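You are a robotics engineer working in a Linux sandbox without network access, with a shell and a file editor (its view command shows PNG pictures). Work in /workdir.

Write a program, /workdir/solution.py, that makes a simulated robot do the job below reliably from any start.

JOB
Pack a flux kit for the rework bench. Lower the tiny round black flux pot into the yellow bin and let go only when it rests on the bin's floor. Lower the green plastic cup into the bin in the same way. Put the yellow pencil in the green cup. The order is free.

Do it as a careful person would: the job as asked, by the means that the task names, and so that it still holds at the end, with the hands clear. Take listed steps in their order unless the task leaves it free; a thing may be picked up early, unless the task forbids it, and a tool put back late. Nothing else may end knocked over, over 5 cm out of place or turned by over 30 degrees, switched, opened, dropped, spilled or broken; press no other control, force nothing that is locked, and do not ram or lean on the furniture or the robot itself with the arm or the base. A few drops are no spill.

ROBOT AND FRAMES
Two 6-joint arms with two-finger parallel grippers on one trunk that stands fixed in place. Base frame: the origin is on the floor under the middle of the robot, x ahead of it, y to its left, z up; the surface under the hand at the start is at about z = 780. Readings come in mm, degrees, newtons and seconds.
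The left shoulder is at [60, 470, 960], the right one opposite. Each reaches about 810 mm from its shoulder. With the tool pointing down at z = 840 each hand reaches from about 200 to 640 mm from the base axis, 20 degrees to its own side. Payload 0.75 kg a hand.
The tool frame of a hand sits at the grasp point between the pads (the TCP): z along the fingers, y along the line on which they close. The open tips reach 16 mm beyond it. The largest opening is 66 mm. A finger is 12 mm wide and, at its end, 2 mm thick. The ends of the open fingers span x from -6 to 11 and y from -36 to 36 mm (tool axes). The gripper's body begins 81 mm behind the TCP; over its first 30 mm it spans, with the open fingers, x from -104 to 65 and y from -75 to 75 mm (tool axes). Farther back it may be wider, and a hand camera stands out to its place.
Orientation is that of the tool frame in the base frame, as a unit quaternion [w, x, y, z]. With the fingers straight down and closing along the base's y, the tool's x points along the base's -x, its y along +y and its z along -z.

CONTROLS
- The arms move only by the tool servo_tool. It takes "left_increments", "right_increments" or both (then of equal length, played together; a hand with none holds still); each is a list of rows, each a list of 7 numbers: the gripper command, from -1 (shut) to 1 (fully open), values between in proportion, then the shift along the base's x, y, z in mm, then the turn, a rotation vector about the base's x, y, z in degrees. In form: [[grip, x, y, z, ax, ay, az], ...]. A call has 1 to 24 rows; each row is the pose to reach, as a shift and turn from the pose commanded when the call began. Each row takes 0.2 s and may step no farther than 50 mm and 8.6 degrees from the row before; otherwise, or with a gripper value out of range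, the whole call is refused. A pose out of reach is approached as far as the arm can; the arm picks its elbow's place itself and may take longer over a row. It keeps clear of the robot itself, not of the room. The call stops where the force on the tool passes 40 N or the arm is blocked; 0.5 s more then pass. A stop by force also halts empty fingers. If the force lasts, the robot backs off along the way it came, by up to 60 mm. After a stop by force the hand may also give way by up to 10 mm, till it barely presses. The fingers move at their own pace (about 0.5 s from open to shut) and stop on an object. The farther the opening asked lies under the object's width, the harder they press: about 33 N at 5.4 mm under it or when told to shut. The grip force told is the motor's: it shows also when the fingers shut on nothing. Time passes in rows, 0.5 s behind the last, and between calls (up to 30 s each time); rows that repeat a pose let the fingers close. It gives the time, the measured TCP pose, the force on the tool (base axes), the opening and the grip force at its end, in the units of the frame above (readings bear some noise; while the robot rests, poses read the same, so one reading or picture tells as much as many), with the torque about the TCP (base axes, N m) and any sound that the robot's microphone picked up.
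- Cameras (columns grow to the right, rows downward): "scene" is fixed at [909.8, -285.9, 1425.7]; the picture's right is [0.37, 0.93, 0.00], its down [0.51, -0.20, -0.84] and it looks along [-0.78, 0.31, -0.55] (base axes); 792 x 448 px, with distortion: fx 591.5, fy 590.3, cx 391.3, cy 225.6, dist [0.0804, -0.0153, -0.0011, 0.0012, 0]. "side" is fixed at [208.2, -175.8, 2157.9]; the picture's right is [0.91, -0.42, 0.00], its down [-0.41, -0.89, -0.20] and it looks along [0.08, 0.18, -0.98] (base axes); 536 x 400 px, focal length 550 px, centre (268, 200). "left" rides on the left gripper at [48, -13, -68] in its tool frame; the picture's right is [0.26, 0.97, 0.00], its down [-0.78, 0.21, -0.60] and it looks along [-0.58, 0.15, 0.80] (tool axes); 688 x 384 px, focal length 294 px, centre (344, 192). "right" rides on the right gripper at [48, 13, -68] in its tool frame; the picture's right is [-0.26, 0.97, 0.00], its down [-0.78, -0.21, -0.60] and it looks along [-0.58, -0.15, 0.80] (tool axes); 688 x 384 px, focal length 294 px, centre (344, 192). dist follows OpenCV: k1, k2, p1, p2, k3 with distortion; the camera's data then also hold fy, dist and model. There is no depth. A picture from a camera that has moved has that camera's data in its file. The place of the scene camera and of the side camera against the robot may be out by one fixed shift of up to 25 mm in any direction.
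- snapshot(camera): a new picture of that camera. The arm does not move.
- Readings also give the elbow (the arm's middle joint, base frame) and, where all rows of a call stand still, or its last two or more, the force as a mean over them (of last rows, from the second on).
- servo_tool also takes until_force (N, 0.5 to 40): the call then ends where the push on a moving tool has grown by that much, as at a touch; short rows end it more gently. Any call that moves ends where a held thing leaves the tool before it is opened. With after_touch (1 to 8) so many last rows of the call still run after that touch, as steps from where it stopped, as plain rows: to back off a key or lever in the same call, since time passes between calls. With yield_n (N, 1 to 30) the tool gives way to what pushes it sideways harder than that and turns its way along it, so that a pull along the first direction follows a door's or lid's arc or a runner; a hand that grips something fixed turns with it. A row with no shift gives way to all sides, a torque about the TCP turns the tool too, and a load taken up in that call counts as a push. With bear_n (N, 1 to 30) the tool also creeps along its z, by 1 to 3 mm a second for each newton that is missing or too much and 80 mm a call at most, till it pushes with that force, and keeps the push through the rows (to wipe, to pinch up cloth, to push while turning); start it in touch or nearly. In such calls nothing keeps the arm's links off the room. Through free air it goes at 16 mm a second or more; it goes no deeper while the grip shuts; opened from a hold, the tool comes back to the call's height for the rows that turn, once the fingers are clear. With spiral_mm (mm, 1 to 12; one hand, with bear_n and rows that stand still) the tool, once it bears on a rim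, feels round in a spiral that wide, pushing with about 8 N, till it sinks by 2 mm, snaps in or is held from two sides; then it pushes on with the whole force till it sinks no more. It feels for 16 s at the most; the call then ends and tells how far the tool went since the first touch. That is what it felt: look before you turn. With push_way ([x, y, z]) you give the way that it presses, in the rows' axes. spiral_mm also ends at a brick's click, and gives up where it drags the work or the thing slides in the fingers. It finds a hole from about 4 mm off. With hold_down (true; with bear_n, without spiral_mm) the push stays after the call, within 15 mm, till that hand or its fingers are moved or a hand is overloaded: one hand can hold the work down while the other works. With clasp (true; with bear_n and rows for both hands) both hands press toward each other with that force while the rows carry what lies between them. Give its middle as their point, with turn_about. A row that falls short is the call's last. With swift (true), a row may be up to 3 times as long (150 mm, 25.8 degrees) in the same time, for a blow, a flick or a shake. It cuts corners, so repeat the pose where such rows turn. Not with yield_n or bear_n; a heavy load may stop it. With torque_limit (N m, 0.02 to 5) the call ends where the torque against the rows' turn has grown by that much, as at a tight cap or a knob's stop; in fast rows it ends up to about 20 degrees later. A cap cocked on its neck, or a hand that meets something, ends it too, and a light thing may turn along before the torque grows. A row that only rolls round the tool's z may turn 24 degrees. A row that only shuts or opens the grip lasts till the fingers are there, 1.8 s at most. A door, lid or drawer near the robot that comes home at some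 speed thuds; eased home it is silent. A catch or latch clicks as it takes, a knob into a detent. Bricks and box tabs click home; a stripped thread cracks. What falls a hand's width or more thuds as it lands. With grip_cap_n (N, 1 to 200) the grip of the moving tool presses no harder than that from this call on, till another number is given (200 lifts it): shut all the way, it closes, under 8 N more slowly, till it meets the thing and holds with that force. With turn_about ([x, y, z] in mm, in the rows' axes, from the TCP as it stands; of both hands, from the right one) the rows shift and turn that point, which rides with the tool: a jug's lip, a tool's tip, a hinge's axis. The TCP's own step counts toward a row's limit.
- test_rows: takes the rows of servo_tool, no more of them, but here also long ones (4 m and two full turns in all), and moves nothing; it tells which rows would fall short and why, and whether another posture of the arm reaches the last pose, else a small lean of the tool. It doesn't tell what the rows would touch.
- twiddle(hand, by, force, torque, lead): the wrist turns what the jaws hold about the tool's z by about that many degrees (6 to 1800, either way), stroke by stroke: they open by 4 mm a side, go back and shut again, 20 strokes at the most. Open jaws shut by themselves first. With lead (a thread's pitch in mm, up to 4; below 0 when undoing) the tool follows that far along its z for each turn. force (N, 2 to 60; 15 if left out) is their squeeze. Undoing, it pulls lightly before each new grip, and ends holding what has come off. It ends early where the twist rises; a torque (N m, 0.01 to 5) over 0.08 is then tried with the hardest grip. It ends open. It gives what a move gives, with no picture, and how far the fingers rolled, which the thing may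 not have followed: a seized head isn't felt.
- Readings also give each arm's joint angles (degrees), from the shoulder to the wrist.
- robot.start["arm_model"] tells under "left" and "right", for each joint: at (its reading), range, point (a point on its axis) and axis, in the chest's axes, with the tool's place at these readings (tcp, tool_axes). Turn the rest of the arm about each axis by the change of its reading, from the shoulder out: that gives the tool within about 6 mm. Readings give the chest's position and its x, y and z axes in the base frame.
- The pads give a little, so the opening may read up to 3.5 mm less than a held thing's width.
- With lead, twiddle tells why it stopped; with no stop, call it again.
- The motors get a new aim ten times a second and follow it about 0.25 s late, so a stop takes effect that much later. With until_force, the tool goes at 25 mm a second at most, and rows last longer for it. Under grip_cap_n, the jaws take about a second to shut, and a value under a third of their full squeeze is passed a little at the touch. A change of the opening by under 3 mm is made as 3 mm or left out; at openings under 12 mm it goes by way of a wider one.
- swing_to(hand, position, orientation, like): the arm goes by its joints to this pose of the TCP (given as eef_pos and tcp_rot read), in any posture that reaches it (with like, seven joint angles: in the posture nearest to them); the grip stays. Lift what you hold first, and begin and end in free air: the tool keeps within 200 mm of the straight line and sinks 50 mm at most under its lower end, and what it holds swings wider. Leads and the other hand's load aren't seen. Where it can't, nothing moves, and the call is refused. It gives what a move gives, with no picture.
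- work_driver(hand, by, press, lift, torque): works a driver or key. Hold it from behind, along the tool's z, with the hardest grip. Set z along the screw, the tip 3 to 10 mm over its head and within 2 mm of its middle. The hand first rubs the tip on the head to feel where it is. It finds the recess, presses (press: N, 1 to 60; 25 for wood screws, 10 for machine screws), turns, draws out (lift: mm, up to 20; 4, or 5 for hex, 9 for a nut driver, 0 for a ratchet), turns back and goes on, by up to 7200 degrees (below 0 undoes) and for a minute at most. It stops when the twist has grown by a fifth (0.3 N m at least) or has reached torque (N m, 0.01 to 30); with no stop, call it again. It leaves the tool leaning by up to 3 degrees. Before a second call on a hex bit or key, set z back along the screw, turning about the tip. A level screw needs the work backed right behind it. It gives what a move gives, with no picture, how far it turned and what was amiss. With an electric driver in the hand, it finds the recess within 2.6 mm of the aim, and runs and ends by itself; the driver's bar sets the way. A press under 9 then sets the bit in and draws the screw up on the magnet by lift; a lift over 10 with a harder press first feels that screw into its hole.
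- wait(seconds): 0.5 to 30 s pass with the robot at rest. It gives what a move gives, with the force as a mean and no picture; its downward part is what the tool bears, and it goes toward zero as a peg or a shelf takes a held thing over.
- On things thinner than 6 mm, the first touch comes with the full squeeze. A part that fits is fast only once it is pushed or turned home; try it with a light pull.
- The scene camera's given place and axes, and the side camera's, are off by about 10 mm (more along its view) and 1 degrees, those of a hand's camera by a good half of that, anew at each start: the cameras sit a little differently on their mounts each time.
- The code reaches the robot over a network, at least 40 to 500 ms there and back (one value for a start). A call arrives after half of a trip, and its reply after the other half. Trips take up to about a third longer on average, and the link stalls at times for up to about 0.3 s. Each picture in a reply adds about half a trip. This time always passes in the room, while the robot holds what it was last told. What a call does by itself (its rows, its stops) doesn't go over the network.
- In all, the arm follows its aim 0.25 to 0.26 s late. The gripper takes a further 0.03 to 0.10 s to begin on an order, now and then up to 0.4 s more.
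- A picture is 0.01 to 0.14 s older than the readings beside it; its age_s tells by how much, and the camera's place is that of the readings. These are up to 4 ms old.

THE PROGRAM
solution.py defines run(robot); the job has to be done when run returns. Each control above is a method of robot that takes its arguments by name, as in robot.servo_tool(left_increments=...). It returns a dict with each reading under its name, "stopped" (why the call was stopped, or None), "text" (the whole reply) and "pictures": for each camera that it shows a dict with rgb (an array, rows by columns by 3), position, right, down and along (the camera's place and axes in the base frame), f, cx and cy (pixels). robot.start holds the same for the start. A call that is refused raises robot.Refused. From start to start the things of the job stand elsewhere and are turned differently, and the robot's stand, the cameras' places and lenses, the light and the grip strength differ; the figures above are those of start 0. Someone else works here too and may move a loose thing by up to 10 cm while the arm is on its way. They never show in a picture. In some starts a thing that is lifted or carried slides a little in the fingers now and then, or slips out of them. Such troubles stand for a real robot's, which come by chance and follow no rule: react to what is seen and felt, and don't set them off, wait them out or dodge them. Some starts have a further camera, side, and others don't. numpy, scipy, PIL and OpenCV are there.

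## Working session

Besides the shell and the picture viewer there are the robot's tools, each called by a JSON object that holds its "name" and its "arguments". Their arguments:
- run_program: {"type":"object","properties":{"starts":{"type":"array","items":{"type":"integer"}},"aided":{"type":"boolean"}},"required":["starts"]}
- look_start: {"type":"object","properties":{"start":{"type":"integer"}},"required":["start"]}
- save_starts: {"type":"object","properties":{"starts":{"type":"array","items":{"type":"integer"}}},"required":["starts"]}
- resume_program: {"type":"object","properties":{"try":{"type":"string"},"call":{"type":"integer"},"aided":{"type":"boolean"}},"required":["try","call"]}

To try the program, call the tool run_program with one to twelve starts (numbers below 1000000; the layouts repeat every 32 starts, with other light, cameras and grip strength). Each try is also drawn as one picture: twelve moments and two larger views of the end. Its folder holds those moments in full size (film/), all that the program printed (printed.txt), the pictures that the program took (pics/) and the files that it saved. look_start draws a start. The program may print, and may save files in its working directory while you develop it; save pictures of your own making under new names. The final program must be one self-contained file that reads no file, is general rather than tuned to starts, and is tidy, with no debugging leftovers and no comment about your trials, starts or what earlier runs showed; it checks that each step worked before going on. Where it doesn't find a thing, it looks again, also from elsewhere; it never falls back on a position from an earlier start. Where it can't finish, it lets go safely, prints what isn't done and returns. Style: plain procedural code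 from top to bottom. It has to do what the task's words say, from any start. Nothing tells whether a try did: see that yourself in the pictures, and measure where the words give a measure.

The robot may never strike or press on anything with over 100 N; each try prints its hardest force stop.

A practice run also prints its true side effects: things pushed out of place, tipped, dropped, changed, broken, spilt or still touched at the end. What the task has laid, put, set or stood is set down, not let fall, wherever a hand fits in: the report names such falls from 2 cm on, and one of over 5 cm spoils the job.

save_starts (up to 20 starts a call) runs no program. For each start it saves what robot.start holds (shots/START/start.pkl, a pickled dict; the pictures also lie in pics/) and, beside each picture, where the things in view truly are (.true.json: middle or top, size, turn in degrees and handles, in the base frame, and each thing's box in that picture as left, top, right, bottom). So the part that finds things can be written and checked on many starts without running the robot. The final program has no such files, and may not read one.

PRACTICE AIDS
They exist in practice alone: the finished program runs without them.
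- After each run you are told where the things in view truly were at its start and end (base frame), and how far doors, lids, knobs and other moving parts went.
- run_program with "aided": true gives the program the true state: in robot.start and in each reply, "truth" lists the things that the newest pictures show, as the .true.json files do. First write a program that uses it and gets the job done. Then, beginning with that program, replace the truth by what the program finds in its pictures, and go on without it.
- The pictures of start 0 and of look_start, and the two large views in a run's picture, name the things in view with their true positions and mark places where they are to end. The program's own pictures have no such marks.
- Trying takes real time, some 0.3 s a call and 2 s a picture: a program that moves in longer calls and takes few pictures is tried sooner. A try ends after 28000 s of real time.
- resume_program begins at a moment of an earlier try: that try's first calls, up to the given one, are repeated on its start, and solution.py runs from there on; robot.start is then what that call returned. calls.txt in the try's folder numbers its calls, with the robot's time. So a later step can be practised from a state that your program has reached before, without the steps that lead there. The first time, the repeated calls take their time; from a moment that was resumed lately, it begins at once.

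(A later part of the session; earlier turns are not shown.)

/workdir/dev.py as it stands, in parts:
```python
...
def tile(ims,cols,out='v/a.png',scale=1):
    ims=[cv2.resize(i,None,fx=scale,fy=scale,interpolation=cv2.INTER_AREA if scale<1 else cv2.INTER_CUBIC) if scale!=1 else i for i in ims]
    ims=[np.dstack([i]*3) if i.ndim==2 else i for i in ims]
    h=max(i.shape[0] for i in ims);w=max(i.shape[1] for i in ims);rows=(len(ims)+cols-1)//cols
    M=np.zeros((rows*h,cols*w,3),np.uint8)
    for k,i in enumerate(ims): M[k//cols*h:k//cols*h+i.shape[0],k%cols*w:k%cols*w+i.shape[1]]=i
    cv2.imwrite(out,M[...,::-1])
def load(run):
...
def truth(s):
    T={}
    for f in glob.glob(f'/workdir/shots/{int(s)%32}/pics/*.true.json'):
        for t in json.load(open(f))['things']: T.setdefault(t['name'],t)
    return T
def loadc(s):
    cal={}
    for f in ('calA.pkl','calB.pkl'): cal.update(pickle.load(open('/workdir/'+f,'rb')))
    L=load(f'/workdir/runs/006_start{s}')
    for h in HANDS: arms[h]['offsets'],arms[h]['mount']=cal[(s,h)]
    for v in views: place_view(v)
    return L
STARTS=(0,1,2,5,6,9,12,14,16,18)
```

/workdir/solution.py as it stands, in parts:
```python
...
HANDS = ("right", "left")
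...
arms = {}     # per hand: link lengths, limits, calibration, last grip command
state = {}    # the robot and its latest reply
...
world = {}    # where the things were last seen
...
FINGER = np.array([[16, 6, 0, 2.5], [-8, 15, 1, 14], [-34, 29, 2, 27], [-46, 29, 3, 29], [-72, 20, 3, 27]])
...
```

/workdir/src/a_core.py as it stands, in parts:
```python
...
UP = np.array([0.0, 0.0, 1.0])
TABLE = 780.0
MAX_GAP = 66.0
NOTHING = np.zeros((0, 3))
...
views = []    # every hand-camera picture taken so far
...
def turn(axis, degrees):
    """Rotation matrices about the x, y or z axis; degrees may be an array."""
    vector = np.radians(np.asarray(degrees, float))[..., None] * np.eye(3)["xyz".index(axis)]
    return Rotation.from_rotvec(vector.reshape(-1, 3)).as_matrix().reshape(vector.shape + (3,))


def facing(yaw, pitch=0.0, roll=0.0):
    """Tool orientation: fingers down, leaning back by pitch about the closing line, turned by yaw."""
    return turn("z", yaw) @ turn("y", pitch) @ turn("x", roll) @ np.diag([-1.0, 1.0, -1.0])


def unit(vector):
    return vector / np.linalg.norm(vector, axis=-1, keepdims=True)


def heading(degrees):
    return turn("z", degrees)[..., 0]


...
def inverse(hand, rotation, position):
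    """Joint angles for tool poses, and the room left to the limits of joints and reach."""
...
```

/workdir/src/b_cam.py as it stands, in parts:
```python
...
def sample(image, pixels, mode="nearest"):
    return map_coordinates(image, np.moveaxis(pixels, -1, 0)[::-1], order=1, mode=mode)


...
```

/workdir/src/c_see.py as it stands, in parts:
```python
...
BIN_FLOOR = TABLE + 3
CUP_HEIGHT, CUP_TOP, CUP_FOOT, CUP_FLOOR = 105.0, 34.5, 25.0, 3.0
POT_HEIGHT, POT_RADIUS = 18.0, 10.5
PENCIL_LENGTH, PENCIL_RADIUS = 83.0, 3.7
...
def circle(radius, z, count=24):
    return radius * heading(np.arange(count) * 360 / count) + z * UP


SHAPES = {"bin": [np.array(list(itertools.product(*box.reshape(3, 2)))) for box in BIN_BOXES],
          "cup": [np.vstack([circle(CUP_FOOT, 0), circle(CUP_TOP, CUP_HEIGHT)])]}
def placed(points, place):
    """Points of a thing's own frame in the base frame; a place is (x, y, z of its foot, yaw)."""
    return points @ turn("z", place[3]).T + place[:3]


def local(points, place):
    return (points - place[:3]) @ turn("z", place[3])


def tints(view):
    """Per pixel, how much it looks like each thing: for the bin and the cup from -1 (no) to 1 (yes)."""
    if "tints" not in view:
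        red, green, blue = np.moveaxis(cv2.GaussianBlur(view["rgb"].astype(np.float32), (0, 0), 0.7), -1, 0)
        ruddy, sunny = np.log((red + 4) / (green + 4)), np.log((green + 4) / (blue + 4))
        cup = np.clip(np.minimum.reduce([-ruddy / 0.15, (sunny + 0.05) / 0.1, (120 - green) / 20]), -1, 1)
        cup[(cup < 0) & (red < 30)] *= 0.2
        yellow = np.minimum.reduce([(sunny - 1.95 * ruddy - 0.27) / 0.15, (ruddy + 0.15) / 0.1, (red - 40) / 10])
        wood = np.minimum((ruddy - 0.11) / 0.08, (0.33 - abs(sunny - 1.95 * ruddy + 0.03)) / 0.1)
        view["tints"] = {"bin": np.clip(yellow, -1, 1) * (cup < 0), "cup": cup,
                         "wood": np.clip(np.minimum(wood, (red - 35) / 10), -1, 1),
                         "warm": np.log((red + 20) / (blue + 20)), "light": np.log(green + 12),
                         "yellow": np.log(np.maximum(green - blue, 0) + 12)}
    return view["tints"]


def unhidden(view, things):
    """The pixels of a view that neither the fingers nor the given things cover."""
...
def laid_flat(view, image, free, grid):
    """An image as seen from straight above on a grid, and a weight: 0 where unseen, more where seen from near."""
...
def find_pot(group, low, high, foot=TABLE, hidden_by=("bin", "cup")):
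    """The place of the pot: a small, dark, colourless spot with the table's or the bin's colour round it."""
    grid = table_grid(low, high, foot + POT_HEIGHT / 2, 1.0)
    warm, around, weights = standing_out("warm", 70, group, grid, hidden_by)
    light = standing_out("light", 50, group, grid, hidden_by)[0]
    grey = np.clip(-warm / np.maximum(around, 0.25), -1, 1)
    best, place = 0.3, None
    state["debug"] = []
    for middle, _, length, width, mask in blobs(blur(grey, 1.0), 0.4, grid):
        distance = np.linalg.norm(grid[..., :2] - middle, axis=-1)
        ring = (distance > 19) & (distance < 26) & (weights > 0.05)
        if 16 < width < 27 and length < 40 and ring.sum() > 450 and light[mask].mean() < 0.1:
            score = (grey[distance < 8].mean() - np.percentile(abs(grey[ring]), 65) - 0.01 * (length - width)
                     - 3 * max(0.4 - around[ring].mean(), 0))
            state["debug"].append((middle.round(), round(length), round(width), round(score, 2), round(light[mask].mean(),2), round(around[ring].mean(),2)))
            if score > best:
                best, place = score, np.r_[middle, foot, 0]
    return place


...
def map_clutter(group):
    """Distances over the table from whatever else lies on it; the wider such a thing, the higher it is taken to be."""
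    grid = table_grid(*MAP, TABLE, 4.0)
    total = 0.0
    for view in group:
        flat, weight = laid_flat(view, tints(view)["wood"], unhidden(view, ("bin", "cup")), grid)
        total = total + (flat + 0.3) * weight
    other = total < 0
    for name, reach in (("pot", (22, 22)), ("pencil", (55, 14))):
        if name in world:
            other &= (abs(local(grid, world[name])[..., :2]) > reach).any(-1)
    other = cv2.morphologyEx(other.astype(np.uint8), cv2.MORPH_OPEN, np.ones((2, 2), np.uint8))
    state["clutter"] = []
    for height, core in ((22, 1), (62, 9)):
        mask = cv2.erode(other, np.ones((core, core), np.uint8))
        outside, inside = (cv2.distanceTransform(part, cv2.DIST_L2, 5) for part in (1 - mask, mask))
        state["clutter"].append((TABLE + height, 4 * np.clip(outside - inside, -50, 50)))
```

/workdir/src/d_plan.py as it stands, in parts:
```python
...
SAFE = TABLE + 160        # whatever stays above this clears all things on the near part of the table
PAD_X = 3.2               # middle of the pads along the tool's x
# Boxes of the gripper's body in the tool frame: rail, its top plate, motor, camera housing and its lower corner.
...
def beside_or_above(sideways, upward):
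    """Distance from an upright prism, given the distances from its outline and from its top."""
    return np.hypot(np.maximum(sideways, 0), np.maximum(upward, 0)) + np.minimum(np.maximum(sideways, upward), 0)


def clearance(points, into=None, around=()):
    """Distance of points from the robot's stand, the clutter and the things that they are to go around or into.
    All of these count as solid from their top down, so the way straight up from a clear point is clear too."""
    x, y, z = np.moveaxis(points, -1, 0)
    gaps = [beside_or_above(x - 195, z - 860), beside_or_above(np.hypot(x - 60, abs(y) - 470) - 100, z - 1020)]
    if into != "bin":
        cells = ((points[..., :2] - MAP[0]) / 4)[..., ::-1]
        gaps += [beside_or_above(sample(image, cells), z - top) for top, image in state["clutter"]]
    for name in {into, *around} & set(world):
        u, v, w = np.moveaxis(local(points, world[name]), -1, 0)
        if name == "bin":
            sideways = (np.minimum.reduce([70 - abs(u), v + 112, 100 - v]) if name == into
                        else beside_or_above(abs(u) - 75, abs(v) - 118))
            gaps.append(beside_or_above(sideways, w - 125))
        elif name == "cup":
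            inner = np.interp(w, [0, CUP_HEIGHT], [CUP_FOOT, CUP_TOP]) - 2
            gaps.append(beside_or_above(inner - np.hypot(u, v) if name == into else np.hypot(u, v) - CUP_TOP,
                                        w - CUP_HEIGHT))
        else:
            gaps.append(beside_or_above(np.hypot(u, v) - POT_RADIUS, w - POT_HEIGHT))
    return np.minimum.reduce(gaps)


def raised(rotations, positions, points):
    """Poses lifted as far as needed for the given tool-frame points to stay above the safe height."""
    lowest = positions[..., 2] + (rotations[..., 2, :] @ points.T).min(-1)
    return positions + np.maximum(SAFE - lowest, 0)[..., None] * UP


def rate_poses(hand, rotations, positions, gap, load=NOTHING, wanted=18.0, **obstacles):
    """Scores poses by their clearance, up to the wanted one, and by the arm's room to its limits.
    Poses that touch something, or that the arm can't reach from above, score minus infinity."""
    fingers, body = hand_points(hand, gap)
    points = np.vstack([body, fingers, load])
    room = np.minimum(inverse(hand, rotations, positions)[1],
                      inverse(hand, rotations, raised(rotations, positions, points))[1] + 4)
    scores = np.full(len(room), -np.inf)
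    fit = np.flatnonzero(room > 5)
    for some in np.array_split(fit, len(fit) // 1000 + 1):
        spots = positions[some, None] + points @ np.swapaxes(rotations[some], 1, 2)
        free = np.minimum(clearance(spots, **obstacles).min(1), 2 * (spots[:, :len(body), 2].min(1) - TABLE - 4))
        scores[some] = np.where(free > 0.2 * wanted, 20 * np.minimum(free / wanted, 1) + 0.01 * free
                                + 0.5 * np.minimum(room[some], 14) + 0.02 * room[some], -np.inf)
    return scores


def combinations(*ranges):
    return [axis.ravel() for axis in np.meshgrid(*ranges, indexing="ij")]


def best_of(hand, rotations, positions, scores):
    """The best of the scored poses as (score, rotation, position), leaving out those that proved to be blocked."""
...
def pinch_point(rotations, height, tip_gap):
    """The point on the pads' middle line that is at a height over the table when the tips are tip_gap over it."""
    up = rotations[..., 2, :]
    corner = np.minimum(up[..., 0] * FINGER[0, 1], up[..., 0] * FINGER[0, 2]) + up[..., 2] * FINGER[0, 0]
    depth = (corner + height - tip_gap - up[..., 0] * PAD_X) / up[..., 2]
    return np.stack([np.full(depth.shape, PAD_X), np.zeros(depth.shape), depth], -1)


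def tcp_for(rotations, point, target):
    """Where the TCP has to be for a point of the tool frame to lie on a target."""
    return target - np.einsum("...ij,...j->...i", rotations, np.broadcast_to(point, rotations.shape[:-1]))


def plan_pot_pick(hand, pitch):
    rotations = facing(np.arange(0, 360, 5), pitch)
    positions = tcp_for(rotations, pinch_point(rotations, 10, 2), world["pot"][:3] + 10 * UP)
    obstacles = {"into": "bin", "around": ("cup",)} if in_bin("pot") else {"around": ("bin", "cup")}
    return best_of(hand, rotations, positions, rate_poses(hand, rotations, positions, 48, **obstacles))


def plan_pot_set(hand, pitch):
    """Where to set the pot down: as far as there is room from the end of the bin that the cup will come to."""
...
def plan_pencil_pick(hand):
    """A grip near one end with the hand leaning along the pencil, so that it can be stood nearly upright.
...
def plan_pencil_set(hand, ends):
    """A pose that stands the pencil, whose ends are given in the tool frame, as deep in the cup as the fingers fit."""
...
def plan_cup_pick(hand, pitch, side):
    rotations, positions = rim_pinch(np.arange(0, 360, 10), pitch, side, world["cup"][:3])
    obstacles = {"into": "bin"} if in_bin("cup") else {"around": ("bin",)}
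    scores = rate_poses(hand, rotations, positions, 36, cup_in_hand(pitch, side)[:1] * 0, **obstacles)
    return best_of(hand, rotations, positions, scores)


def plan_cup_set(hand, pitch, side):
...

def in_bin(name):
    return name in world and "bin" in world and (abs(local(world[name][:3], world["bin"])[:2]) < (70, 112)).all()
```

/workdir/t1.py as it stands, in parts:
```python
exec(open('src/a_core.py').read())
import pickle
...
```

View /workdir/v/a.png

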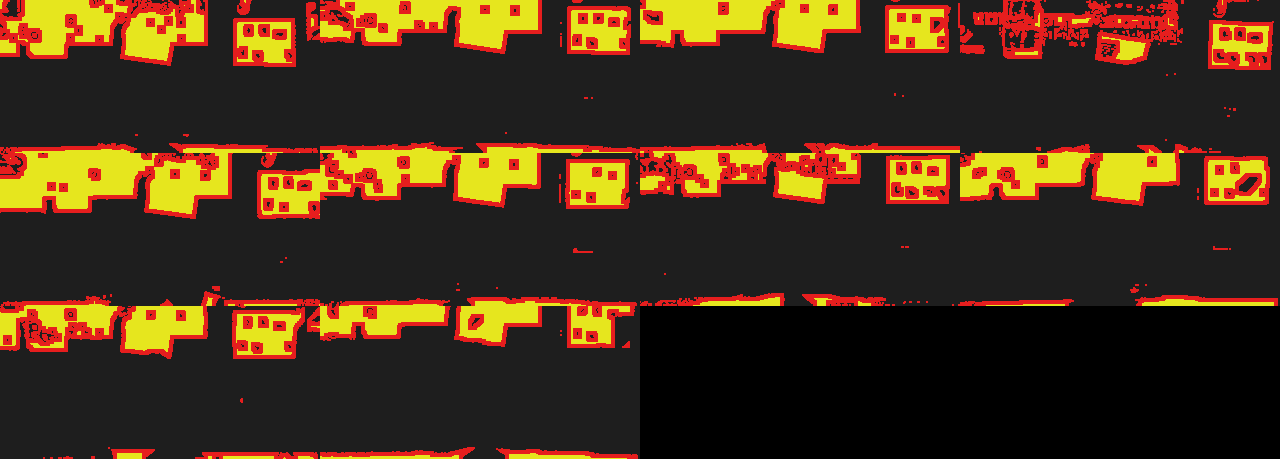

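```bash
cd /workdir && python - <<'EOF'
s=open('src/c_see.py').read()
s=s.replace('''        wood = np.minimum((ruddy - 0.11) / 0.08, (0.33 - abs(sunny - 1.95 * ruddy + 0.03)) / 0.1)
''','')
s=s.replace('''                         "wood": np.clip(np.minimum(wood, (red - 35) / 10), -1, 1),
''','')
a=s.index('    total = 0.0\n    for view in group:\n        flat, weight = laid_flat(view, tints(view)["wood"]');b=s.index('    for name, reach in')
s=s[:a]+'''    total, weights = 0.0, 1e-6
    for view in group:
        flat, weight = laid_flat(view, np.dstack([tints(view)["warm"], tints(view)["light"]]),
                                 unhidden(view, ("bin", "cup")), grid)
        total, weights = total + flat * weight[..., None] ** 2, weights + weight ** 2
    warm, light = np.moveaxis(total, -1, 0) / weights
    wood = (weights > 0.01) & (grid[..., 0] > 300) & (grid[..., 0] < 500)
    other = (weights > 0.002) & ((warm < 0.58 * np.median(warm[wood])) | (light > np.median(light[wood]) + 0.42))
'''+s[b:]
s=s.replace('''    other = cv2.morphologyEx(other.astype(np.uint8), cv2.MORPH_OPEN, np.ones((2, 2), np.uint8))
''','''    other = cv2.morphologyEx(other.astype(np.uint8), cv2.MORPH_CLOSE, np.ones((3, 3), np.uint8))
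    other = cv2.medianBlur(other, 3)
''')
s=s.replace('light[mask].mean() < 0.1:','light[mask].mean() < 0.05:')
open('src/c_see.py','w').write(s)
EOF
cat > t13.py <<'EOF'
from dev import *
out=[]
for s in STARTS:
    loadc(s);world.update(pickle.load(open(f'w{s}.pkl','rb'))[0])
    map_clutter(views)
    pickle.dump((dict(world),state['clutter']),open(f'w{s}.pkl','wb'))
    out.append((np.dstack([state['clutter'][0][1]<0,state['clutter'][1][1]<0,state['clutter'][1][1]<-999])*200+30).astype(np.uint8)[::-1,::-1])
tile(out,4)
EOF
python t13.py
cat > t14.py <<'EOF'
from dev import *
loadc(0)
for h in HANDS: arms[h]['offsets']*=0
state['blocked']=[]
def ang(R):
    x=R@np.diag([-1.,1,-1]);return np.round(Rotation.from_matrix(x).as_euler('ZYX',degrees=True)).tolist()
for s in range(20):
    T=truth(s);world.clear();t=time.time()
    state['clutter']=pickle.load(open(f'w{s}.pkl','rb'))[1] if s in STARTS else []
    for n,tn in (('bin','parts bin'),('cup','plastic cup'),('pot','flux pot'),('pencil','pencil')):
        if tn in T: world[n]=np.r_[T[tn]['centre'][:2],780,T[tn]['yaw']]
    if len(world)<4: print(s,'missing',list(world));continue
    r=[(p,plan_pot_pick('right',p),plan_pot_set('right',p)) for p in (-15,-20,-25,-30)]
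    p,a,b=max(r,key=lambda e:min(e[1][0],e[2][0]))
    spot=b[2]+b[1]@pinch_point(b[1],10,2)
    print(s,'pot',p,[(round(e[1][0]) if e[1][0]>0 else -1,round(e[2][0]) if e[2][0]>0 else -1) for e in r],local(spot,world['bin'])[:2].round(),end=' ')
    world['pot']=np.r_[spot[:2],783,0]
    a=plan_pencil_pick('left');print('| pencil',round(a[0],1),ang(a[1]),end=' ')
    if a[0]>-99:
        e=(placed(np.array([[-42,0,3.7],[45,0,3.7]]),world['pencil'])-a[2])@a[1];e=e[np.argsort(np.linalg.norm(e-[3,0,13],axis=1))]
        b=plan_pencil_set('left',e);print('set',round(b[0],1),ang(b[1]),round((b[2]+b[1]@e[1])[2]-783),end=' ')
    r=[(p,sd,plan_cup_pick('left',p,sd)[0],plan_cup_set('left',p,sd)[0]) for p in (0,-15,-30,-45) for sd in (1,-1)]
    print('| cup',[(p,round(max(a,-1)),round(max(b,-1))) for p,sd,a,b in r if sd==1],round(time.time()-t))
EOF
python t14.py
```

```text
0 pot -20 [(28, 35), (28, 41), (28, 41), (28, 37)] [-40.   4.] | pencil -inf [-85.0, -50.0, -0.0] | cup [(0, 29, 10), (-15, 29, 23), (-30, 29, 23), (-45, 29, 21)] 1
1 pot -15 [(-1, 35), (-1, 41), (-1, 38), (-1, 33)] [-16.  14.] | pencil 27.7 [-123.0, -50.0, 0.0] set 19.1 [75.0, 20.0, 0.0] 11 | cup [(0, 29, -1), (-15, 29, -1), (-30, 29, 13), (-45, 29, -1)] 2
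2 pot -30 [(24, 35), (28, 41), (28, 42), (28, 38)] [-48. -16.] | pencil 27.7 [-94.0, -50.0, 0.0] set 19.0 [180.0, 24.0, 0.0] 11 | cup [(0, 28, -1), (-15, 28, -1), (-30, 28, 13), (-45, 28, -1)] 1
3 pot -30 [(28, 36), (28, 42), (28, 43), (28, 39)] [-48.   4.] | pencil 24.5 [-123.0, -50.0, 0.0] set 14.2 [105.0, 20.0, 0.0] 17 | cup [(0, 29, -1), (-15, 29, -1), (-30, 29, -1), (-45, 29, -1)] 1
4 pot -30 [(28, 34), (28, 38), (28, 40), (29, 36)] [-48.   4.] | pencil 23.8 [-54.0, -40.0, -0.0] set 13.7 [-150.0, 26.0, 0.0] 17 | cup [(0, 29, -1), (-15, 29, -1), (-30, 29, 14), (-45, 29, 15)] 1
5 pot -15 [(23, 36), (21, 41), (19, 42), (17, 38)] [-16.  14.] | pencil 23.7 [-43.0, 40.0, -0.0] set 16.4 [-120.0, -26.0, 0.0] 14 | cup [(0, 29, -1), (-15, 29, -1), (-30, 29, 12), (-45, 29, 11)] 2
6 pot -30 [(18, 35), (24, 41), (28, 41), (28, 37)] [ 48. -16.] | pencil 23.1 [112.0, -50.0, 0.0] set 19.2 [45.0, 24.0, 0.0] 11 | cup [(0, 28, -1), (-15, 28, 11), (-30, 28, 23), (-45, 28, 19)] 2
7 pot -30 [(28, 36), (28, 42), (28, 42), (28, 38)] [ 48. -16.] | pencil 27.5 [-128.0, -50.0, 0.0] set 19.2 [-150.0, 24.0, 0.0] 11 | cup [(0, 29, -1), (-15, 29, -1), (-30, 29, 13), (-45, 29, 20)] 1
8 pot -30 [(18, 36), (27, 42), (28, 42), (28, 38)] [-48.   4.] | pencil -inf [-36.0, -50.0, 0.0] | cup [(0, 29, -1), (-15, 29, -1), (-30, 29, 10), (-45, 29, 18)] 1
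9 pot -25 [(28, 36), (28, 41), (28, 42), (28, 37)] [ 44. -16.] | pencil 27.7 [-108.0, -50.0, -0.0] set 19.2 [-135.0, 20.0, 0.0] 11 | cup [(0, 29, -1), (-15, 29, -1), (-30, 29, 14), (-45, 29, 19)] 2
10 pot -20 [(28, 35), (28, 40), (28, 40), (28, 36)] [-40. -16.] | pencil 27.7 [-145.0, -50.0, 0.0] set 19.2 [-165.0, 20.0, 0.0] 11 | cup [(0, 29, -1), (-15, 29, 16), (-30, 29, 14), (-45, 29, 13)] 2
11 pot -15 [(28, 34), (28, 40), (28, 40), (28, 36)] [40.  4.] | pencil 23.9 [-138.0, -50.0, -0.0] set 14.4 [-150.0, 20.0, 0.0] 17 | cup [(0, 29, 20), (-15, 29, 28), (-30, 28, 20), (-45, 28, 18)] 2
12 pot -15 [(28, 36), (28, 42), (28, 43), (28, 39)] [-40. -16.] | pencil 24.9 [-168.0, -45.0, 0.0] set 16.7 [-165.0, 21.0, 0.0] 14 | cup [(0, 29, -1), (-15, 29, -1), (-30, 29, -1), (-45, 29, -1)] 2
13 pot -20 [(28, 36), (28, 42), (28, 39), (28, 34)] [ 40. -16.] | pencil 26.0 [-163.0, -50.0, -0.0] set 19.2 [45.0, 24.0, 0.0] 11 | cup [(0, 29, -1), (-15, 29, -1), (-30, 29, 10), (-45, 29, 11)] 2
14 pot -30 [(28, 34), (28, 39), (28, 39), (28, 35)] [-48.   4.] | pencil 27.6 [99.0, -50.0, 0.0] set 19.2 [-150.0, 20.0, 0.0] 11 | cup [(0, 29, 23), (-15, 29, 26), (-30, 29, 21), (-45, 29, 17)] 2
15 pot -30 [(18, 36), (25, 42), (28, 43), (28, 39)] [48.  4.] | pencil -inf [-2.0, -50.0, 0.0] | cup [(0, 29, -1), (-15, 29, -1), (-30, 29, -1), (-45, 29, -1)] 2
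16 pot -15 [(28, 33), (28, 38), (28, 40), (28, 37)] [ 28. -16.] | pencil 23.3 [-59.0, -50.0, 0.0] set 14.4 [-135.0, 16.0, 0.0] 17 | cup [(0, 28, 18), (-15, 28, 20), (-30, 28, 21), (-45, 28, 16)] 2
17 pot -20 [(29, 34), (29, 40), (29, 40), (29, 36)] [ 40. -16.] | pencil 13.7 [-31.0, 40.0, 0.0] set 16.5 [30.0, -26.0, 0.0] 14 | cup [(0, 29, 15), (-15, 28, 28), (-30, 28, 24), (-45, 28, 22)] 2
18 pot -30 [(20, 35), (25, 42), (28, 42), (28, 38)] [-48.   4.] | pencil -inf [-121.0, -50.0, 0.0] | cup [(0, 29, -1), (-15, 29, -1), (-30, 29, 16), (-45, 29, 20)] 1
19 pot -30 [(28, 35), (28, 41), (28, 42), (28, 38)] [-48.   4.] | pencil 24.5 [9.0, -50.0, -0.0] set 14.3 [180.0, 20.0, 0.0] 17 | cup [(0, 29, -1), (-15, 29, -1), (-30, 29, 22), (-45, 29, 19)] 2
```

View /workdir/v/a.png

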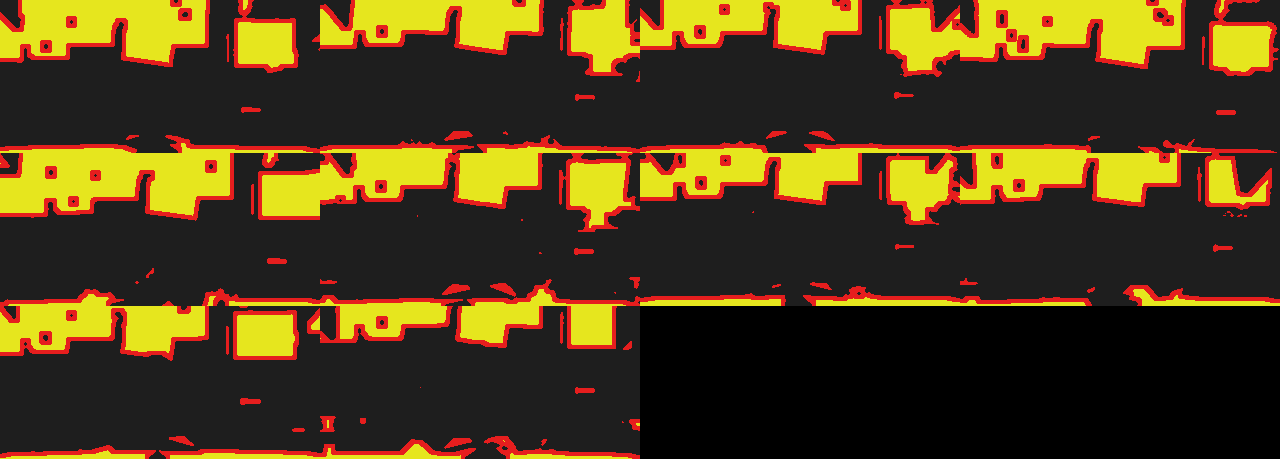

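```bash
cd /workdir && python - <<'EOF'
s=open('src/c_see.py').read()
a=s.index('    total, weights = 0.0, 1e-6');b=s.index('    for name, reach in')
s=s[:a]+'''    flats = [laid_flat(view, np.dstack([tints(view)["warm"], tints(view)["light"]]), unhidden(view, SHAPES), grid)
             for view in group]
    colours, weights = (np.array(part) for part in zip(*flats))
    warm, light = np.median(colours[(weights > 0.1) & (abs(grid[..., 0] - 400) < 100)], axis=0)
    wood = (colours[..., 0] > 0.6 * warm) & (colours[..., 1] < light + 0.4)
    other = (weights * wood).sum(0) < 0.22 * weights.sum(0)
'''+s[b:]
open('src/c_see.py','w').write(s)

s=open('src/d_plan.py').read()
s=s.replace('z - 860','z - 840')
a=s.index('def plan_pot_pick')
s=s[:a]+'''def in_bin(name):
    return name in world and "bin" in world and (abs(local(world[name][:3], world["bin"])[:2]) < (70, 112)).all()


def free_spots(least_x):
    """Spots of the table to put something down on for a while, no nearer to its edge than the thing has stood."""
    x, y = combinations(np.arange(least_x, 560, 20.0), np.arange(-440, 441, 20.0))
    spots = np.c_[x, y, np.full(len(x), TABLE)]
    return spots[clearance(spots, around=("bin", "cup", "pot")) > 55]


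def pot_pinch(yaw, pitch, feet):
    rotations = facing(yaw, pitch)
    return rotations, tcp_for(rotations, pinch_point(rotations, 10, 2), feet + 10 * UP)


def plan_pot_pick(hand, pitch):
    poses = pot_pinch(np.arange(0, 360, 5), pitch, world["pot"][:3])
    obstacles = {"into": "bin", "around": ("cup",)} if in_bin("pot") else {"around": ("bin", "cup")}
    return best_of(hand, *poses, rate_poses(hand, *poses, POT_OPEN, **obstacles))


def plan_pot_set(hand, pitch):
    """Where to set the pot down in the bin: away from where the cup will best go."""
    yaw, u, v = combinations(np.arange(0, 360, 10), np.arange(-48, 49, 4.0), np.arange(-36, 25, 10.0))
    feet = placed(np.c_[u, v, np.full(len(u), BIN_FLOOR - TABLE)], world["bin"])
    poses = pot_pinch(world["bin"][3] + yaw, pitch, feet)
    scores = rate_poses(hand, *poses, POT_OPEN, into="bin", around=("cup",) * in_bin("cup"))
    return best_of(hand, *poses, scores + 0.01 * (np.linalg.norm(feet - arms["left"]["shoulder"], axis=1) - 650))


def pencil_pinch(way, pitch, spots):
    """Poses with the tips on the table at spots under the pencil, the hand leaning back from the given way."""
    rotations = facing(way + 180 * (pitch > 0), pitch)
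    corner = np.stack(np.broadcast_arrays(np.interp(pitch, [-15, 15], FINGER[0, [2, 1]]), 0, FINGER[0, 0]), -1)
    return rotations, tcp_for(rotations, corner, spots)


def plan_pencil_pick(hand):
    """A grip near one end with the hand leaning along the pencil, so that it can be stood nearly upright.
    The more the hand leans, and the nearer the end it holds, the deeper the pencil reaches into the cup."""
    by_point, pitch = combinations([0, 1], [-50, -45, -40, 35, 40])
    way = world["pencil"][3] + 180 * by_point
    spots = world["pencil"][:3] - heading(way) * (PENCIL_LENGTH / 2 - 10 - 2 * by_point)[:, None]
    poses = pencil_pinch(way, pitch, spots)
    scores = rate_poses(hand, *poses, PENCIL_OPEN, wanted=14, around=("bin", "cup"))
    return best_of(hand, *poses, scores + 0.4 * (abs(pitch) - 50) - 3 * by_point)


def plan_pencil_move(hand):
    """Poses to take the pencil by its middle and to lay it where the leaning grip has room."""
    spots = free_spots(max(world["pencil"][0], world["cup"][0]) + 10)
    towards = spots - arms["left"]["shoulder"]
    ways = np.degrees(np.arctan2(towards[:, 1], towards[:, 0]))
    later = rate_poses("left", *pencil_pinch(ways, -50, spots - 32 * heading(ways)), PENCIL_OPEN, wanted=18,
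                       around=("bin", "cup")) - 0.01 * np.linalg.norm(spots - world["pencil"][:3], axis=1)
    plans = []
    for flip, pitch in itertools.product((0, 180), (0, -15, -30)):
        takes = pencil_pinch(world["pencil"][3:] + flip, pitch, world["pencil"][:3])
        lays = pencil_pinch(ways + flip, pitch, spots)
        take = best_of(hand, *takes, rate_poses(hand, *takes, PENCIL_OPEN, wanted=14, around=("bin", "cup")))
        lay = best_of(hand, *lays, (rate_poses(hand, *lays, PENCIL_OPEN, around=("bin", "cup")) + later) / 2)
        plans.append((min(take[0], lay[0]) + 0.05 * pitch, take[1:], lay[1:]))
    return max(plans, key=lambda plan: plan[0])


def pencil_load(ends):
    return np.vstack([end + circle(PENCIL_RADIUS, 0, 6) for end in ends])


def plan_pencil_set(hand, ends):
    """A pose that stands the pencil, whose ends are given in the tool frame, as deep in the cup as the fingers fit."""
    yaw, lean, aside, drop = combinations(np.arange(0, 360, 15), [12, 16, 20, 24, 28], [10, 14, 18, 22],
                                          np.arange(2, 30, 3.0))
    span = ends[1] - ends[0]
    side = np.sign(-span[0])
    rotations = facing(yaw, np.degrees(np.arctan2(-span[0], span[2])) - side * lean)
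    ahead = side * (np.linalg.norm(span) * np.sin(np.radians(lean)) - aside)
    spots = world["cup"][:3] + heading(yaw) * ahead[:, None] + (CUP_FLOOR + drop)[:, None] * UP
    positions = tcp_for(rotations, ends[1], spots)
    scores = rate_poses(hand, rotations, positions, 14, pencil_load(ends), wanted=6, into="cup",
                        around=("bin",) * (not in_bin("cup")))
    return best_of(hand, rotations, positions, scores - 0.8 * drop)


def rim_pinch(yaw, pitch, side, feet):
    """Poses that pinch the wall of a cup standing at the given feet, square to the wall and just under its rim."""
    slope = np.degrees(np.arctan2(CUP_TOP - CUP_FOOT, CUP_HEIGHT))
    rotations = turn("z", yaw) @ turn("x", -side * slope) @ facing(0, pitch)
    spots = feet + heading(yaw + 90) * side * (CUP_TOP - 2) + (CUP_HEIGHT - 10) * UP
    return rotations, tcp_for(rotations, pinch_point(rotations, 12, 0), spots)


def cup_load(pitch, side):
    rotation, position = rim_pinch(0.0, pitch, side, np.zeros(3))
    return (SHAPES["cup"][0] - position) @ rotation


def plan_cup_pick(hand, pitch, side):
    poses = rim_pinch(np.arange(0, 360, 10), pitch, side, world["cup"][:3])
    obstacles = {"into": "bin"} if in_bin("cup") else {"around": ("bin",)}
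    return best_of(hand, *poses, rate_poses(hand, *poses, CUP_OPEN, carried=cup_load(pitch, side), **obstacles))


def plan_cup_set(hand, pitch, side):
    yaw, u, v = combinations(np.arange(0, 360, 15), np.arange(-20, 21, 10.0), np.arange(-60, 51, 10.0))
    feet = placed(np.c_[u, v, np.full(len(u), BIN_FLOOR - TABLE)], world["bin"])
    poses = rim_pinch(yaw, pitch, side, feet)
    scores = rate_poses(hand, *poses, 26, cup_load(pitch, side), wanted=24, into="bin", around=("pot",) * in_bin("pot"))
    if in_bin("pot"):
        scores[np.linalg.norm(feet - world["pot"][:3], axis=1) < CUP_FOOT + POT_RADIUS] = -np.inf
    return best_of(hand, *poses, scores)


def plan_cup_move(hand, pitch, side):
    """Where to stand the cup on the table so that the other hand can take it from there."""
    spots = free_spots(min(world["cup"][0], world["bin"][0]))
    far = np.linalg.norm(spots - arms[other_hand(hand)]["shoulder"], axis=1)
    yaw, spot = combinations(np.arange(0, 360, 30), np.argsort(far)[:200])
    poses = rim_pinch(yaw, pitch, side, spots[spot])
    scores = rate_poses(hand, *poses, CUP_OPEN, cup_load(pitch, side), wanted=28, around=("bin",))
    return best_of(hand, *poses, scores - 0.1 * np.maximum(far[spot] - 540, 0))


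def plan_look(hand, target, number):
    """A pose from which the hand's camera sees a spot from above; each further number comes from another side."""
    yaw, pitch = combinations(np.arange(0, 360, 15), [-30, -15, 0, 15])
    rotations = facing(yaw, pitch)
    camera = np.array([48.0, 13 if hand == "right" else -13, -68])
    sight = rotations @ unit(np.array([-0.3, -0.008 * camera[1], 1.0]))
    eyes = target - sight * ((SAFE + 110 + 25 * (number % 3) - target[2]) / -sight[:, 2])[:, None]
    positions = tcp_for(rotations, camera, eyes)
    scores = rate_poses(hand, rotations, positions, MAX_GAP, around=("bin", "cup")) - 25 * (1 + sight[:, 2])
    if "bin" in world and (abs(local(target, world["bin"])[:2]) > (75, 118)).any():
        ray = target - sight[:, None] * np.linspace(25, 160, 10)[:, None]
        scores += 0.5 * np.minimum(clearance(ray, around=("bin",)).min(1) - 25, 0)
    for view in views[len(views) - number:]:
        scores -= 8 * np.maximum(rotations[:, :2, 0] @ view["tool"][0][:2, 0], 0)
    return best_of(hand, rotations, positions, scores)
'''
s=s.replace('''def rate_poses(hand, rotations, positions, gap, load=NOTHING, wanted=18.0, **obstacles):''','''def rate_poses(hand, rotations, positions, gap, load=NOTHING, carried=NOTHING, wanted=18.0, **obstacles):''')
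s=s.replace('''raised(rotations, positions, points))[1] + 4)''','''raised(rotations, positions, np.vstack([points, carried])))[1] + 2)''')
s=s.replace('PAD_X = 3.2 ','POT_OPEN, PENCIL_OPEN, CUP_OPEN = 46.0, 34.0, 36.0      # finger gaps for going round each thing\nPAD_X = 3.2 ')
open('src/d_plan.py','w').write(s)
s=open('src/a_core.py').read()
s+='''

def other_hand(hand):
    return HANDS[hand == "right"]
'''
open('src/a_core.py','w').write(s)
EOF
python t13.py
cat > t14.py <<'EOF'
from dev import *
loadc(0)
for h in HANDS: arms[h]['offsets']*=0
state['blocked']=[]
def ang(R):
    x=R@np.diag([-1.,1,-1]);return np.round(Rotation.from_matrix(x).as_euler('ZYX',degrees=True)).astype(int).tolist()
rr=lambda x: round(max(x,-1))
for s in range(20):
    T=truth(s);world.clear();t=time.time()
    state['clutter']=pickle.load(open(f'w{s}.pkl','rb'))[1] if s in STARTS else []
    for n,tn in (('bin','parts bin'),('cup','plastic cup'),('pot','flux pot'),('pencil','pencil')):
        if tn in T: world[n]=np.r_[T[tn]['centre'][:2],780,T[tn]['yaw']]
    if s in STARTS: world.update(pickle.load(open(f'w{s}.pkl','rb'))[0])
    print(s,'look',[rr(plan_look(h,world[n][:3],0)[0]) for h,n in (('right','pot'),('right','bin'),('left','bin'),('left','cup'),('left','pencil'))],end=' ')
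    r=[(p,plan_pot_pick('right',p),plan_pot_set('right',p)) for p in (-15,-20,-25,-30)]
    p,a,b=max(r,key=lambda e:min(e[1][0],e[2][0])+0.1*e[0])
    spot=b[2]+b[1]@pinch_point(b[1],10,2)
    print('pot',p,rr(a[0]),rr(b[0]),local(spot,world['bin'])[:2].round(),end=' ')
    world['pot']=np.r_[spot[:2],783,0]
    a=plan_pencil_pick('left');print('| pencil',rr(a[0]),ang(a[1]),end=' ')
    if a[0]<20:
        m=plan_pencil_move('left');print('move',rr(m[0]),ang(m[1][0]),m[2][1].round(),end=' ')
    for h in HANDS:
        r=[(p,sd,plan_cup_pick(h,p,sd)[0],plan_cup_set(h,p,sd)[0]) for p in (0,-15,-30,-40) for sd in (1,-1)]
        e=max(r,key=lambda e:min(max(e[2],-1),max(e[3],-1))+0.01*max(e[3],-1));print('|',h[0],e[:2],rr(e[2]),rr(e[3]),end=' ')
    r=[(p,sd,plan_cup_pick('left',p,sd)[0],plan_cup_move('left',p,sd)) for p in (0,-15,-30) for sd in (1,-1)]
    e=max(r,key=lambda e:min(e[2],e[3][0]));print('mv',e[:2],rr(e[3][0]),e[3][2].round(),round(time.time()-t))
EOF
python t14.py
```

```text
0 look [29, 28, 28, 29, 29] Traceback (most recent call last):
  File "/workdir/t14.py", line 15, in <module>
    r=[(p,plan_pot_pick('right',p),plan_pot_set('right',p)) for p in (-15,-20,-25,-30)]
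                                   ~~~~~~~~~~~~^^^^^^^^^^^
  File "/workdir/src/d_plan.py", line 127, in plan_pot_set
    scores = rate_poses(hand, *poses, POT_OPEN, into="bin", around=("cup",) * in_bin("cup"))
                                                                   ~~~~~~~~~^~~~~~~~~~~~~~~
TypeError: can't multiply sequence by non-int of type 'numpy.bool'
```

View /workdir/v/a.png

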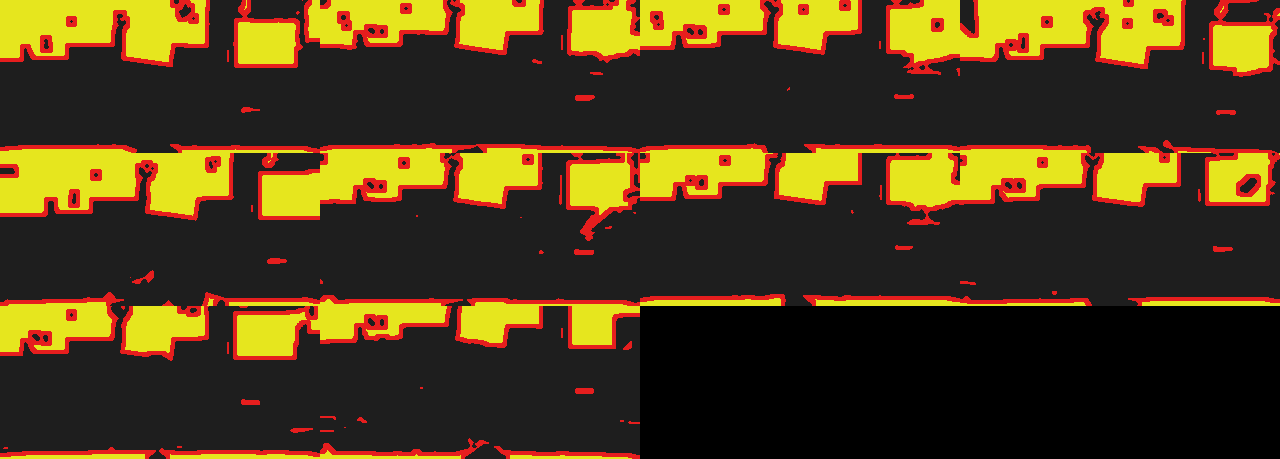

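```bash
cd /workdir && python - <<'EOF'
s=open('src/d_plan.py').read()
s=s.replace('''    if into != "bin":
        cells = ((points[..., :2] - MAP[0]) / 4)[..., ::-1]
        gaps += [beside_or_above(sample(image, cells), z - top) for top, image in state["clutter"]]
''','')
s=s.replace("stand, the clutter and the things","stand and from the things")
s=s.replace('''def raised(''','''def clutter_clearance(points):
    cells = ((points[..., :2] - MAP[0]) / 4)[..., ::-1]
    return np.minimum.reduce([beside_or_above(sample(image, cells), points[..., 2] - top)
                              for top, image in state["clutter"]])


def raised(''')
s=s.replace('''        scores[some] = np.where(free > 0.2 * wanted, 20 * np.minimum(free / wanted, 1) + 0.01 * free
                                + 0.5 * np.minimum(room[some], 14) + 0.02 * room[some], -np.inf)
''','''        scores[some] = np.where(free > 0.2 * wanted, 20 * np.minimum(free / wanted, 1) + 0.01 * free
                                + 0.5 * np.minimum(room[some], 14) + 0.02 * room[some], -np.inf)
        if "into" not in obstacles:
            scores[some] += 0.8 * np.minimum(clutter_clearance(spots).min(1) - 14, 0)
''')
s=s.replace('''    return spots[clearance(spots, around=("bin", "cup", "pot")) > 55]''','''    return spots[np.minimum(clearance(spots, around=("bin", "cup", "pot")), clutter_clearance(spots)) > 55]''')
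s=s.replace('''    return name in world and "bin" in world and (abs(local(world[name][:3], world["bin"])[:2]) < (70, 112)).all()''','''    return name in world and all(abs(local(world[name][:3], world["bin"])[:2]) < (70, 112))''')
open('src/d_plan.py','w').write(s)
EOF
sed -i "s/if s in STARTS else \[\]/if s in STARTS else [(780,np.full((150,320),200.))]/" t14.py; python t14.py
```

```text
0 look [29, 28, 28, 29, 29] pot -20 28 28 [-40.   4.] | pencil -1 [-85, -50, 0] move -1 [-85, 0, 0] [ 399. -443.  796.] | r (-15, -1) -1 28 | l (-15, 1) 29 23 mv (-30, -1) 11 [396. 136. 881.] 2
1 look [30, 28, 24, 29, 30] pot -20 27 28 [-40.   4.] | pencil 28 [-124, -50, 0] | r (-40, 1) 28 28 | l (-40, 1) 29 16 mv (-30, 1) 18 [470.  29. 881.] 2
2 look [29, 28, 25, 29, 30] pot -20 28 28 [-40.   4.] | pencil 28 [-94, -50, 0] | r (-30, 1) 23 27 | l (-40, -1) 28 16 mv (0, 1) 11 [372. 193. 879.] 2
3 look [29, 28, 23, 29, 29] pot -20 28 28 [-40.   4.] | pencil 25 [-123, -50, 0] | r (-40, 1) 24 27 | l (0, 1) 28 -1 mv (-30, 1) 11 [532.  69. 881.] 2
4 look [29, 28, 25, 29, 29] pot -25 28 27 [-44. -16.] | pencil 24 [-54, -40, 0] | r (-30, 1) -1 28 | l (-40, -1) 29 27 mv (-30, -1) 6 [471. 120. 881.] 1
5 look [29, 28, 24, 29, 29] pot -20 27 28 [-40.   4.] | pencil 24 [-44, 40, 0] | r (-30, 1) 28 28 | l (-40, 1) 29 18 mv (-30, 1) 15 [447.  73. 881.] 3
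6 look [29, 28, 26, 29, 29] pot -25 28 28 [ 44. -16.] | pencil 23 [113, -50, 0] | r (-40, 1) 28 27 | l (-40, 1) 28 23 mv (-30, 1) 17 [480.  16. 881.] 3
7 look [29, 28, 24, 29, 29] pot -20 28 28 [ 40. -16.] | pencil 27 [-128, -50, 0] | r (-40, 1) 24 26 | l (-40, 1) 29 16 mv (-30, -1) 11 [409. 116. 881.] 2
8 look [29, 28, 24, 29, 29] pot -25 28 29 [-44.   4.] | pencil -1 [-36, -50, 0] move -1 [-36, 0, 0] [ 491. -443.  796.] | r (-15, -1) -1 28 | l (-40, 1) 29 11 mv (-30, -1) 11 [437.  80. 881.] 2
9 look [29, 28, 24, 29, 29] pot -20 28 28 [ 40. -16.] | pencil 28 [-108, -50, 0] | r (-15, 1) -1 28 | l (-40, 1) 30 20 mv (-30, 1) 16 [351. 109. 881.] 2
10 look [29, 28, 26, 29, 30] pot -20 28 27 [ 40. -16.] | pencil 28 [-145, -50, 0] | r (-30, 1) 27 27 | l (-40, -1) 29 22 mv (-30, -1) 18 [373.  56. 881.] 2
11 look [29, 28, 28, 29, 29] pot -20 28 27 [40. -6.] | pencil 24 [-138, -50, 0] | r (-40, 1) 24 21 | l (-15, -1) 29 28 mv (-30, 1) -1 [528.  29. 881.] 2
12 look [29, 28, 23, 29, 29] pot -20 28 29 [-40. -16.] | pencil 25 [12, -50, 0] | r (-15, -1) -1 28 | l (0, 1) 30 -1 mv (-30, 1) 23 [377.  33. 881.] 2
13 look [29, 28, 24, 29, 29] pot -20 28 28 [ 40. -16.] | pencil 25 [-163, -45, 0] | r (-15, 1) -1 28 | l (-30, 1) 29 9 mv (0, -1) 22 [293.  67. 879.] 2
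14 look [29, 28, 28, 29, 30] pot -20 28 27 [-40.   4.] | pencil 27 [100, -50, 0] | r (-15, 1) -1 28 | l (-15, 1) 29 25 mv (-30, 1) 7 [473. 149. 881.] 2
15 look [29, 28, 22, 29, 29] pot -25 28 29 [44.  4.] | pencil -1 [-2, -50, 0] move -1 [-2, 0, 0] [ 493. -443.  796.] | r (-40, -1) 28 21 | l (0, 1) 29 -1 mv (-30, -1) 24 [317.  16. 881.] 2
16 look [29, 28, 28, 29, 29] pot -25 29 26 [ 44. -16.] | pencil 24 [-59, -50, 0] | r (-15, -1) -1 24 | l (-15, 1) 28 25 mv (-30, -1) 4 [386. 216. 881.] 2
17 look [30, 28, 28, 29, 29] pot -20 29 27 [ 40. -16.] | pencil 14 [-31, 40, 0] move -1 [149, 0, 0] [ 402. -443.  796.] | r (-15, 1) -1 28 | l (-15, -1) 28 27 mv (0, 1) -1 [ 332. -407.  879.] 2
18 look [29, 28, 24, 29, 29] pot -25 28 28 [-44.   4.] | pencil -1 [-121, -50, 0] Traceback (most recent call last):
  File "/workdir/t14.py", line 22, in <module>
    m=plan_pencil_move('left');print('move',rr(m[0]),ang(m[1][0]),m[2][1].round(),end=' ')
  File "/workdir/src/d_plan.py", line 166, in plan_pencil_move
    lay = best_of(hand, *lays, (rate_poses(hand, *lays, PENCIL_OPEN, around=("bin", "cup")) + later) / 2)
  File "/workdir/src/d_plan.py", line 88, in best_of
    best = scores.argmax()
ValueError: attempt to get argmax of an empty sequence
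```

```bash
cd /workdir && cat > t15.py <<'EOF'
from dev import *
loadc(0);state['blocked']=[]
w,state['clutter']=pickle.load(open('w0.pkl','rb'));world.update(w)
spots=free_spots(300);towards = spots - arms["left"]["shoulder"];ways = np.degrees(np.arctan2(towards[:, 1], towards[:, 0]))
P=pencil_pinch(ways, -50, spots - 32 * heading(ways))
later = rate_poses("left", *P, PENCIL_OPEN, wanted=18,around=("bin", "cup"));print(later.max(),len(spots))
q,room=inverse('left',*P);k=np.argmin(np.linalg.norm(spots-[480,380,780],axis=1));print(spots[k],q[k],room[k])
for flip in (0,180):
    T=pencil_pinch(world["pencil"][3:] + flip, 0, world["pencil"][:3]);print(inverse('left',*T),rate_poses('left',*T,34,wanted=14,around=('bin','cup')))
EOF
python t15.py
```

```text
-inf 136
[460. 380. 780.] [  12.68   20.63  148.48 -180.     39.11  180.  ] -6.384885810321606
(array([[ 35.03,   4.96, 144.34,  -0.  ,  30.7 , -49.83]]), array([15.7])) [24.55]
(array([[ 33.82,   4.41, 145.19,   0.  ,  30.4 , 128.95]]), array([15.4])) [23.72]
```

```bash
cd /workdir && python - <<'EOF'
s=open('src/d_plan.py').read()
s=s.replace('''    spots = free_spots(max(world["pencil"][0], world["cup"][0]) + 10)
    towards = spots - arms["left"]["shoulder"]
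    ways = np.degrees(np.arctan2(towards[:, 1], towards[:, 0]))
    later = rate_poses("left", ''','''    spots = free_spots(min(place[0] for place in world.values()) + 40)
    ways, spot = combinations(np.arange(0, 360, 20), np.argsort(np.linalg.norm(spots - world["pencil"][:3], axis=1))[:60])
    spots = spots[spot]
    later = rate_poses(hand, ''')
s=s.replace("free_spots(min(world[\"cup\"][0], world[\"bin\"][0]))","free_spots(min(place[0] for place in world.values()) + 20)")
open('src/d_plan.py','w').write(s)
EOF
python t14.py | cut -d'|' -f2-
```

```text
 pencil -1 [-85, -50, 0] move 25 [95, -15, 0] [316. 344. 798.] | r (-15, -1) -1 28 | l (-15, 1) 29 23 mv (-30, -1) 19 [275.  67. 881.] 5
 pencil 28 [-124, -50, 0] | r (-40, 1) 28 28 | l (-40, 1) 29 16 mv (-30, 1) 17 [477.  29. 881.] 5
 pencil 28 [-94, -50, 0] | r (-30, 1) 23 27 | l (-40, -1) 28 16 mv (-30, 1) 9 [509. 113. 881.] 4
 pencil 25 [-123, -50, 0] | r (-40, 1) 24 27 | l (0, 1) 28 -1 mv (-15, -1) 23 [294.  35. 881.] 3
 pencil 24 [-54, -40, 0] | r (-30, 1) -1 28 | l (-40, -1) 29 27 mv (-30, 1) 7 [473. 149. 881.] 2
 pencil 24 [-44, 40, 0] | r (-30, 1) 28 28 | l (-40, 1) 29 18 mv (-30, 1) 16 [439.  73. 881.] 5
 pencil 23 [113, -50, 0] | r (-40, 1) 28 27 | l (-40, 1) 28 23 mv (-30, 1) 18 [477.  16. 881.] 4
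 pencil 27 [-128, -50, 0] | r (-40, 1) 24 26 | l (-40, 1) 29 16 mv (-30, -1) 11 [409. 116. 881.] 3
 pencil -1 [-36, -50, 0] move 26 [-36, 0, 0] [471. 277. 796.] | r (-15, -1) -1 28 | l (-40, 1) 29 11 mv (-30, -1) 11 [437.  80. 881.] 4
 pencil 28 [-108, -50, 0] | r (-15, 1) -1 28 | l (-40, 1) 30 20 mv (-30, 1) 18 [324. 109. 881.] 3
 pencil 28 [-145, -50, 0] | r (-30, 1) 27 27 | l (-40, -1) 29 22 mv (-30, -1) 18 [373.  56. 881.] 3
 pencil 24 [-138, -50, 0] | r (-40, 1) 24 21 | l (-15, -1) 29 28 mv (-30, 1) 10 [527.  89. 881.] 2
 pencil 25 [12, -50, 0] | r (-15, -1) -1 28 | l (0, 1) 30 -1 mv (-30, 1) 21 [397.  33. 881.] 4
 pencil 25 [-163, -45, 0] | r (-15, 1) -1 28 | l (-30, 1) 29 9 mv (-15, 1) 20 [317.  89. 881.] 3
 pencil 27 [100, -50, 0] | r (-15, 1) -1 28 | l (-15, 1) 29 25 mv (-30, 1) 7 [473. 149. 881.] 4
 pencil -1 [-2, -50, 0] move 26 [-2, 0, 0] [487. 137. 796.] | r (-40, -1) 28 21 | l (0, 1) 29 -1 mv (-30, -1) 23 [337.  16. 881.] 8
 pencil 24 [-59, -50, 0] | r (-15, -1) -1 24 | l (-15, 1) 28 25 mv (-30, -1) 4 [386. 216. 881.] 3
 pencil 14 [-31, 40, 0] move 26 [-31, 0, 0] [305. 302. 796.] | r (-15, 1) -1 28 | l (-15, -1) 28 27 mv (0, 1) -1 [ 286. -407.  879.] 4
 pencil -1 [-121, -50, 0] move -1 [-121, 0, 0] [541. 217. 796.] | r (-15, -1) -1 28 | l (-40, 1) 30 18 mv (-30, -1) 11 [392. 136. 881.] 3
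 pencil 24 [9, -50, 0] | r (-40, 1) 27 27 | l (-40, 1) 29 21 mv (-30, 1) 14 [509.  29. 881.] 3
```

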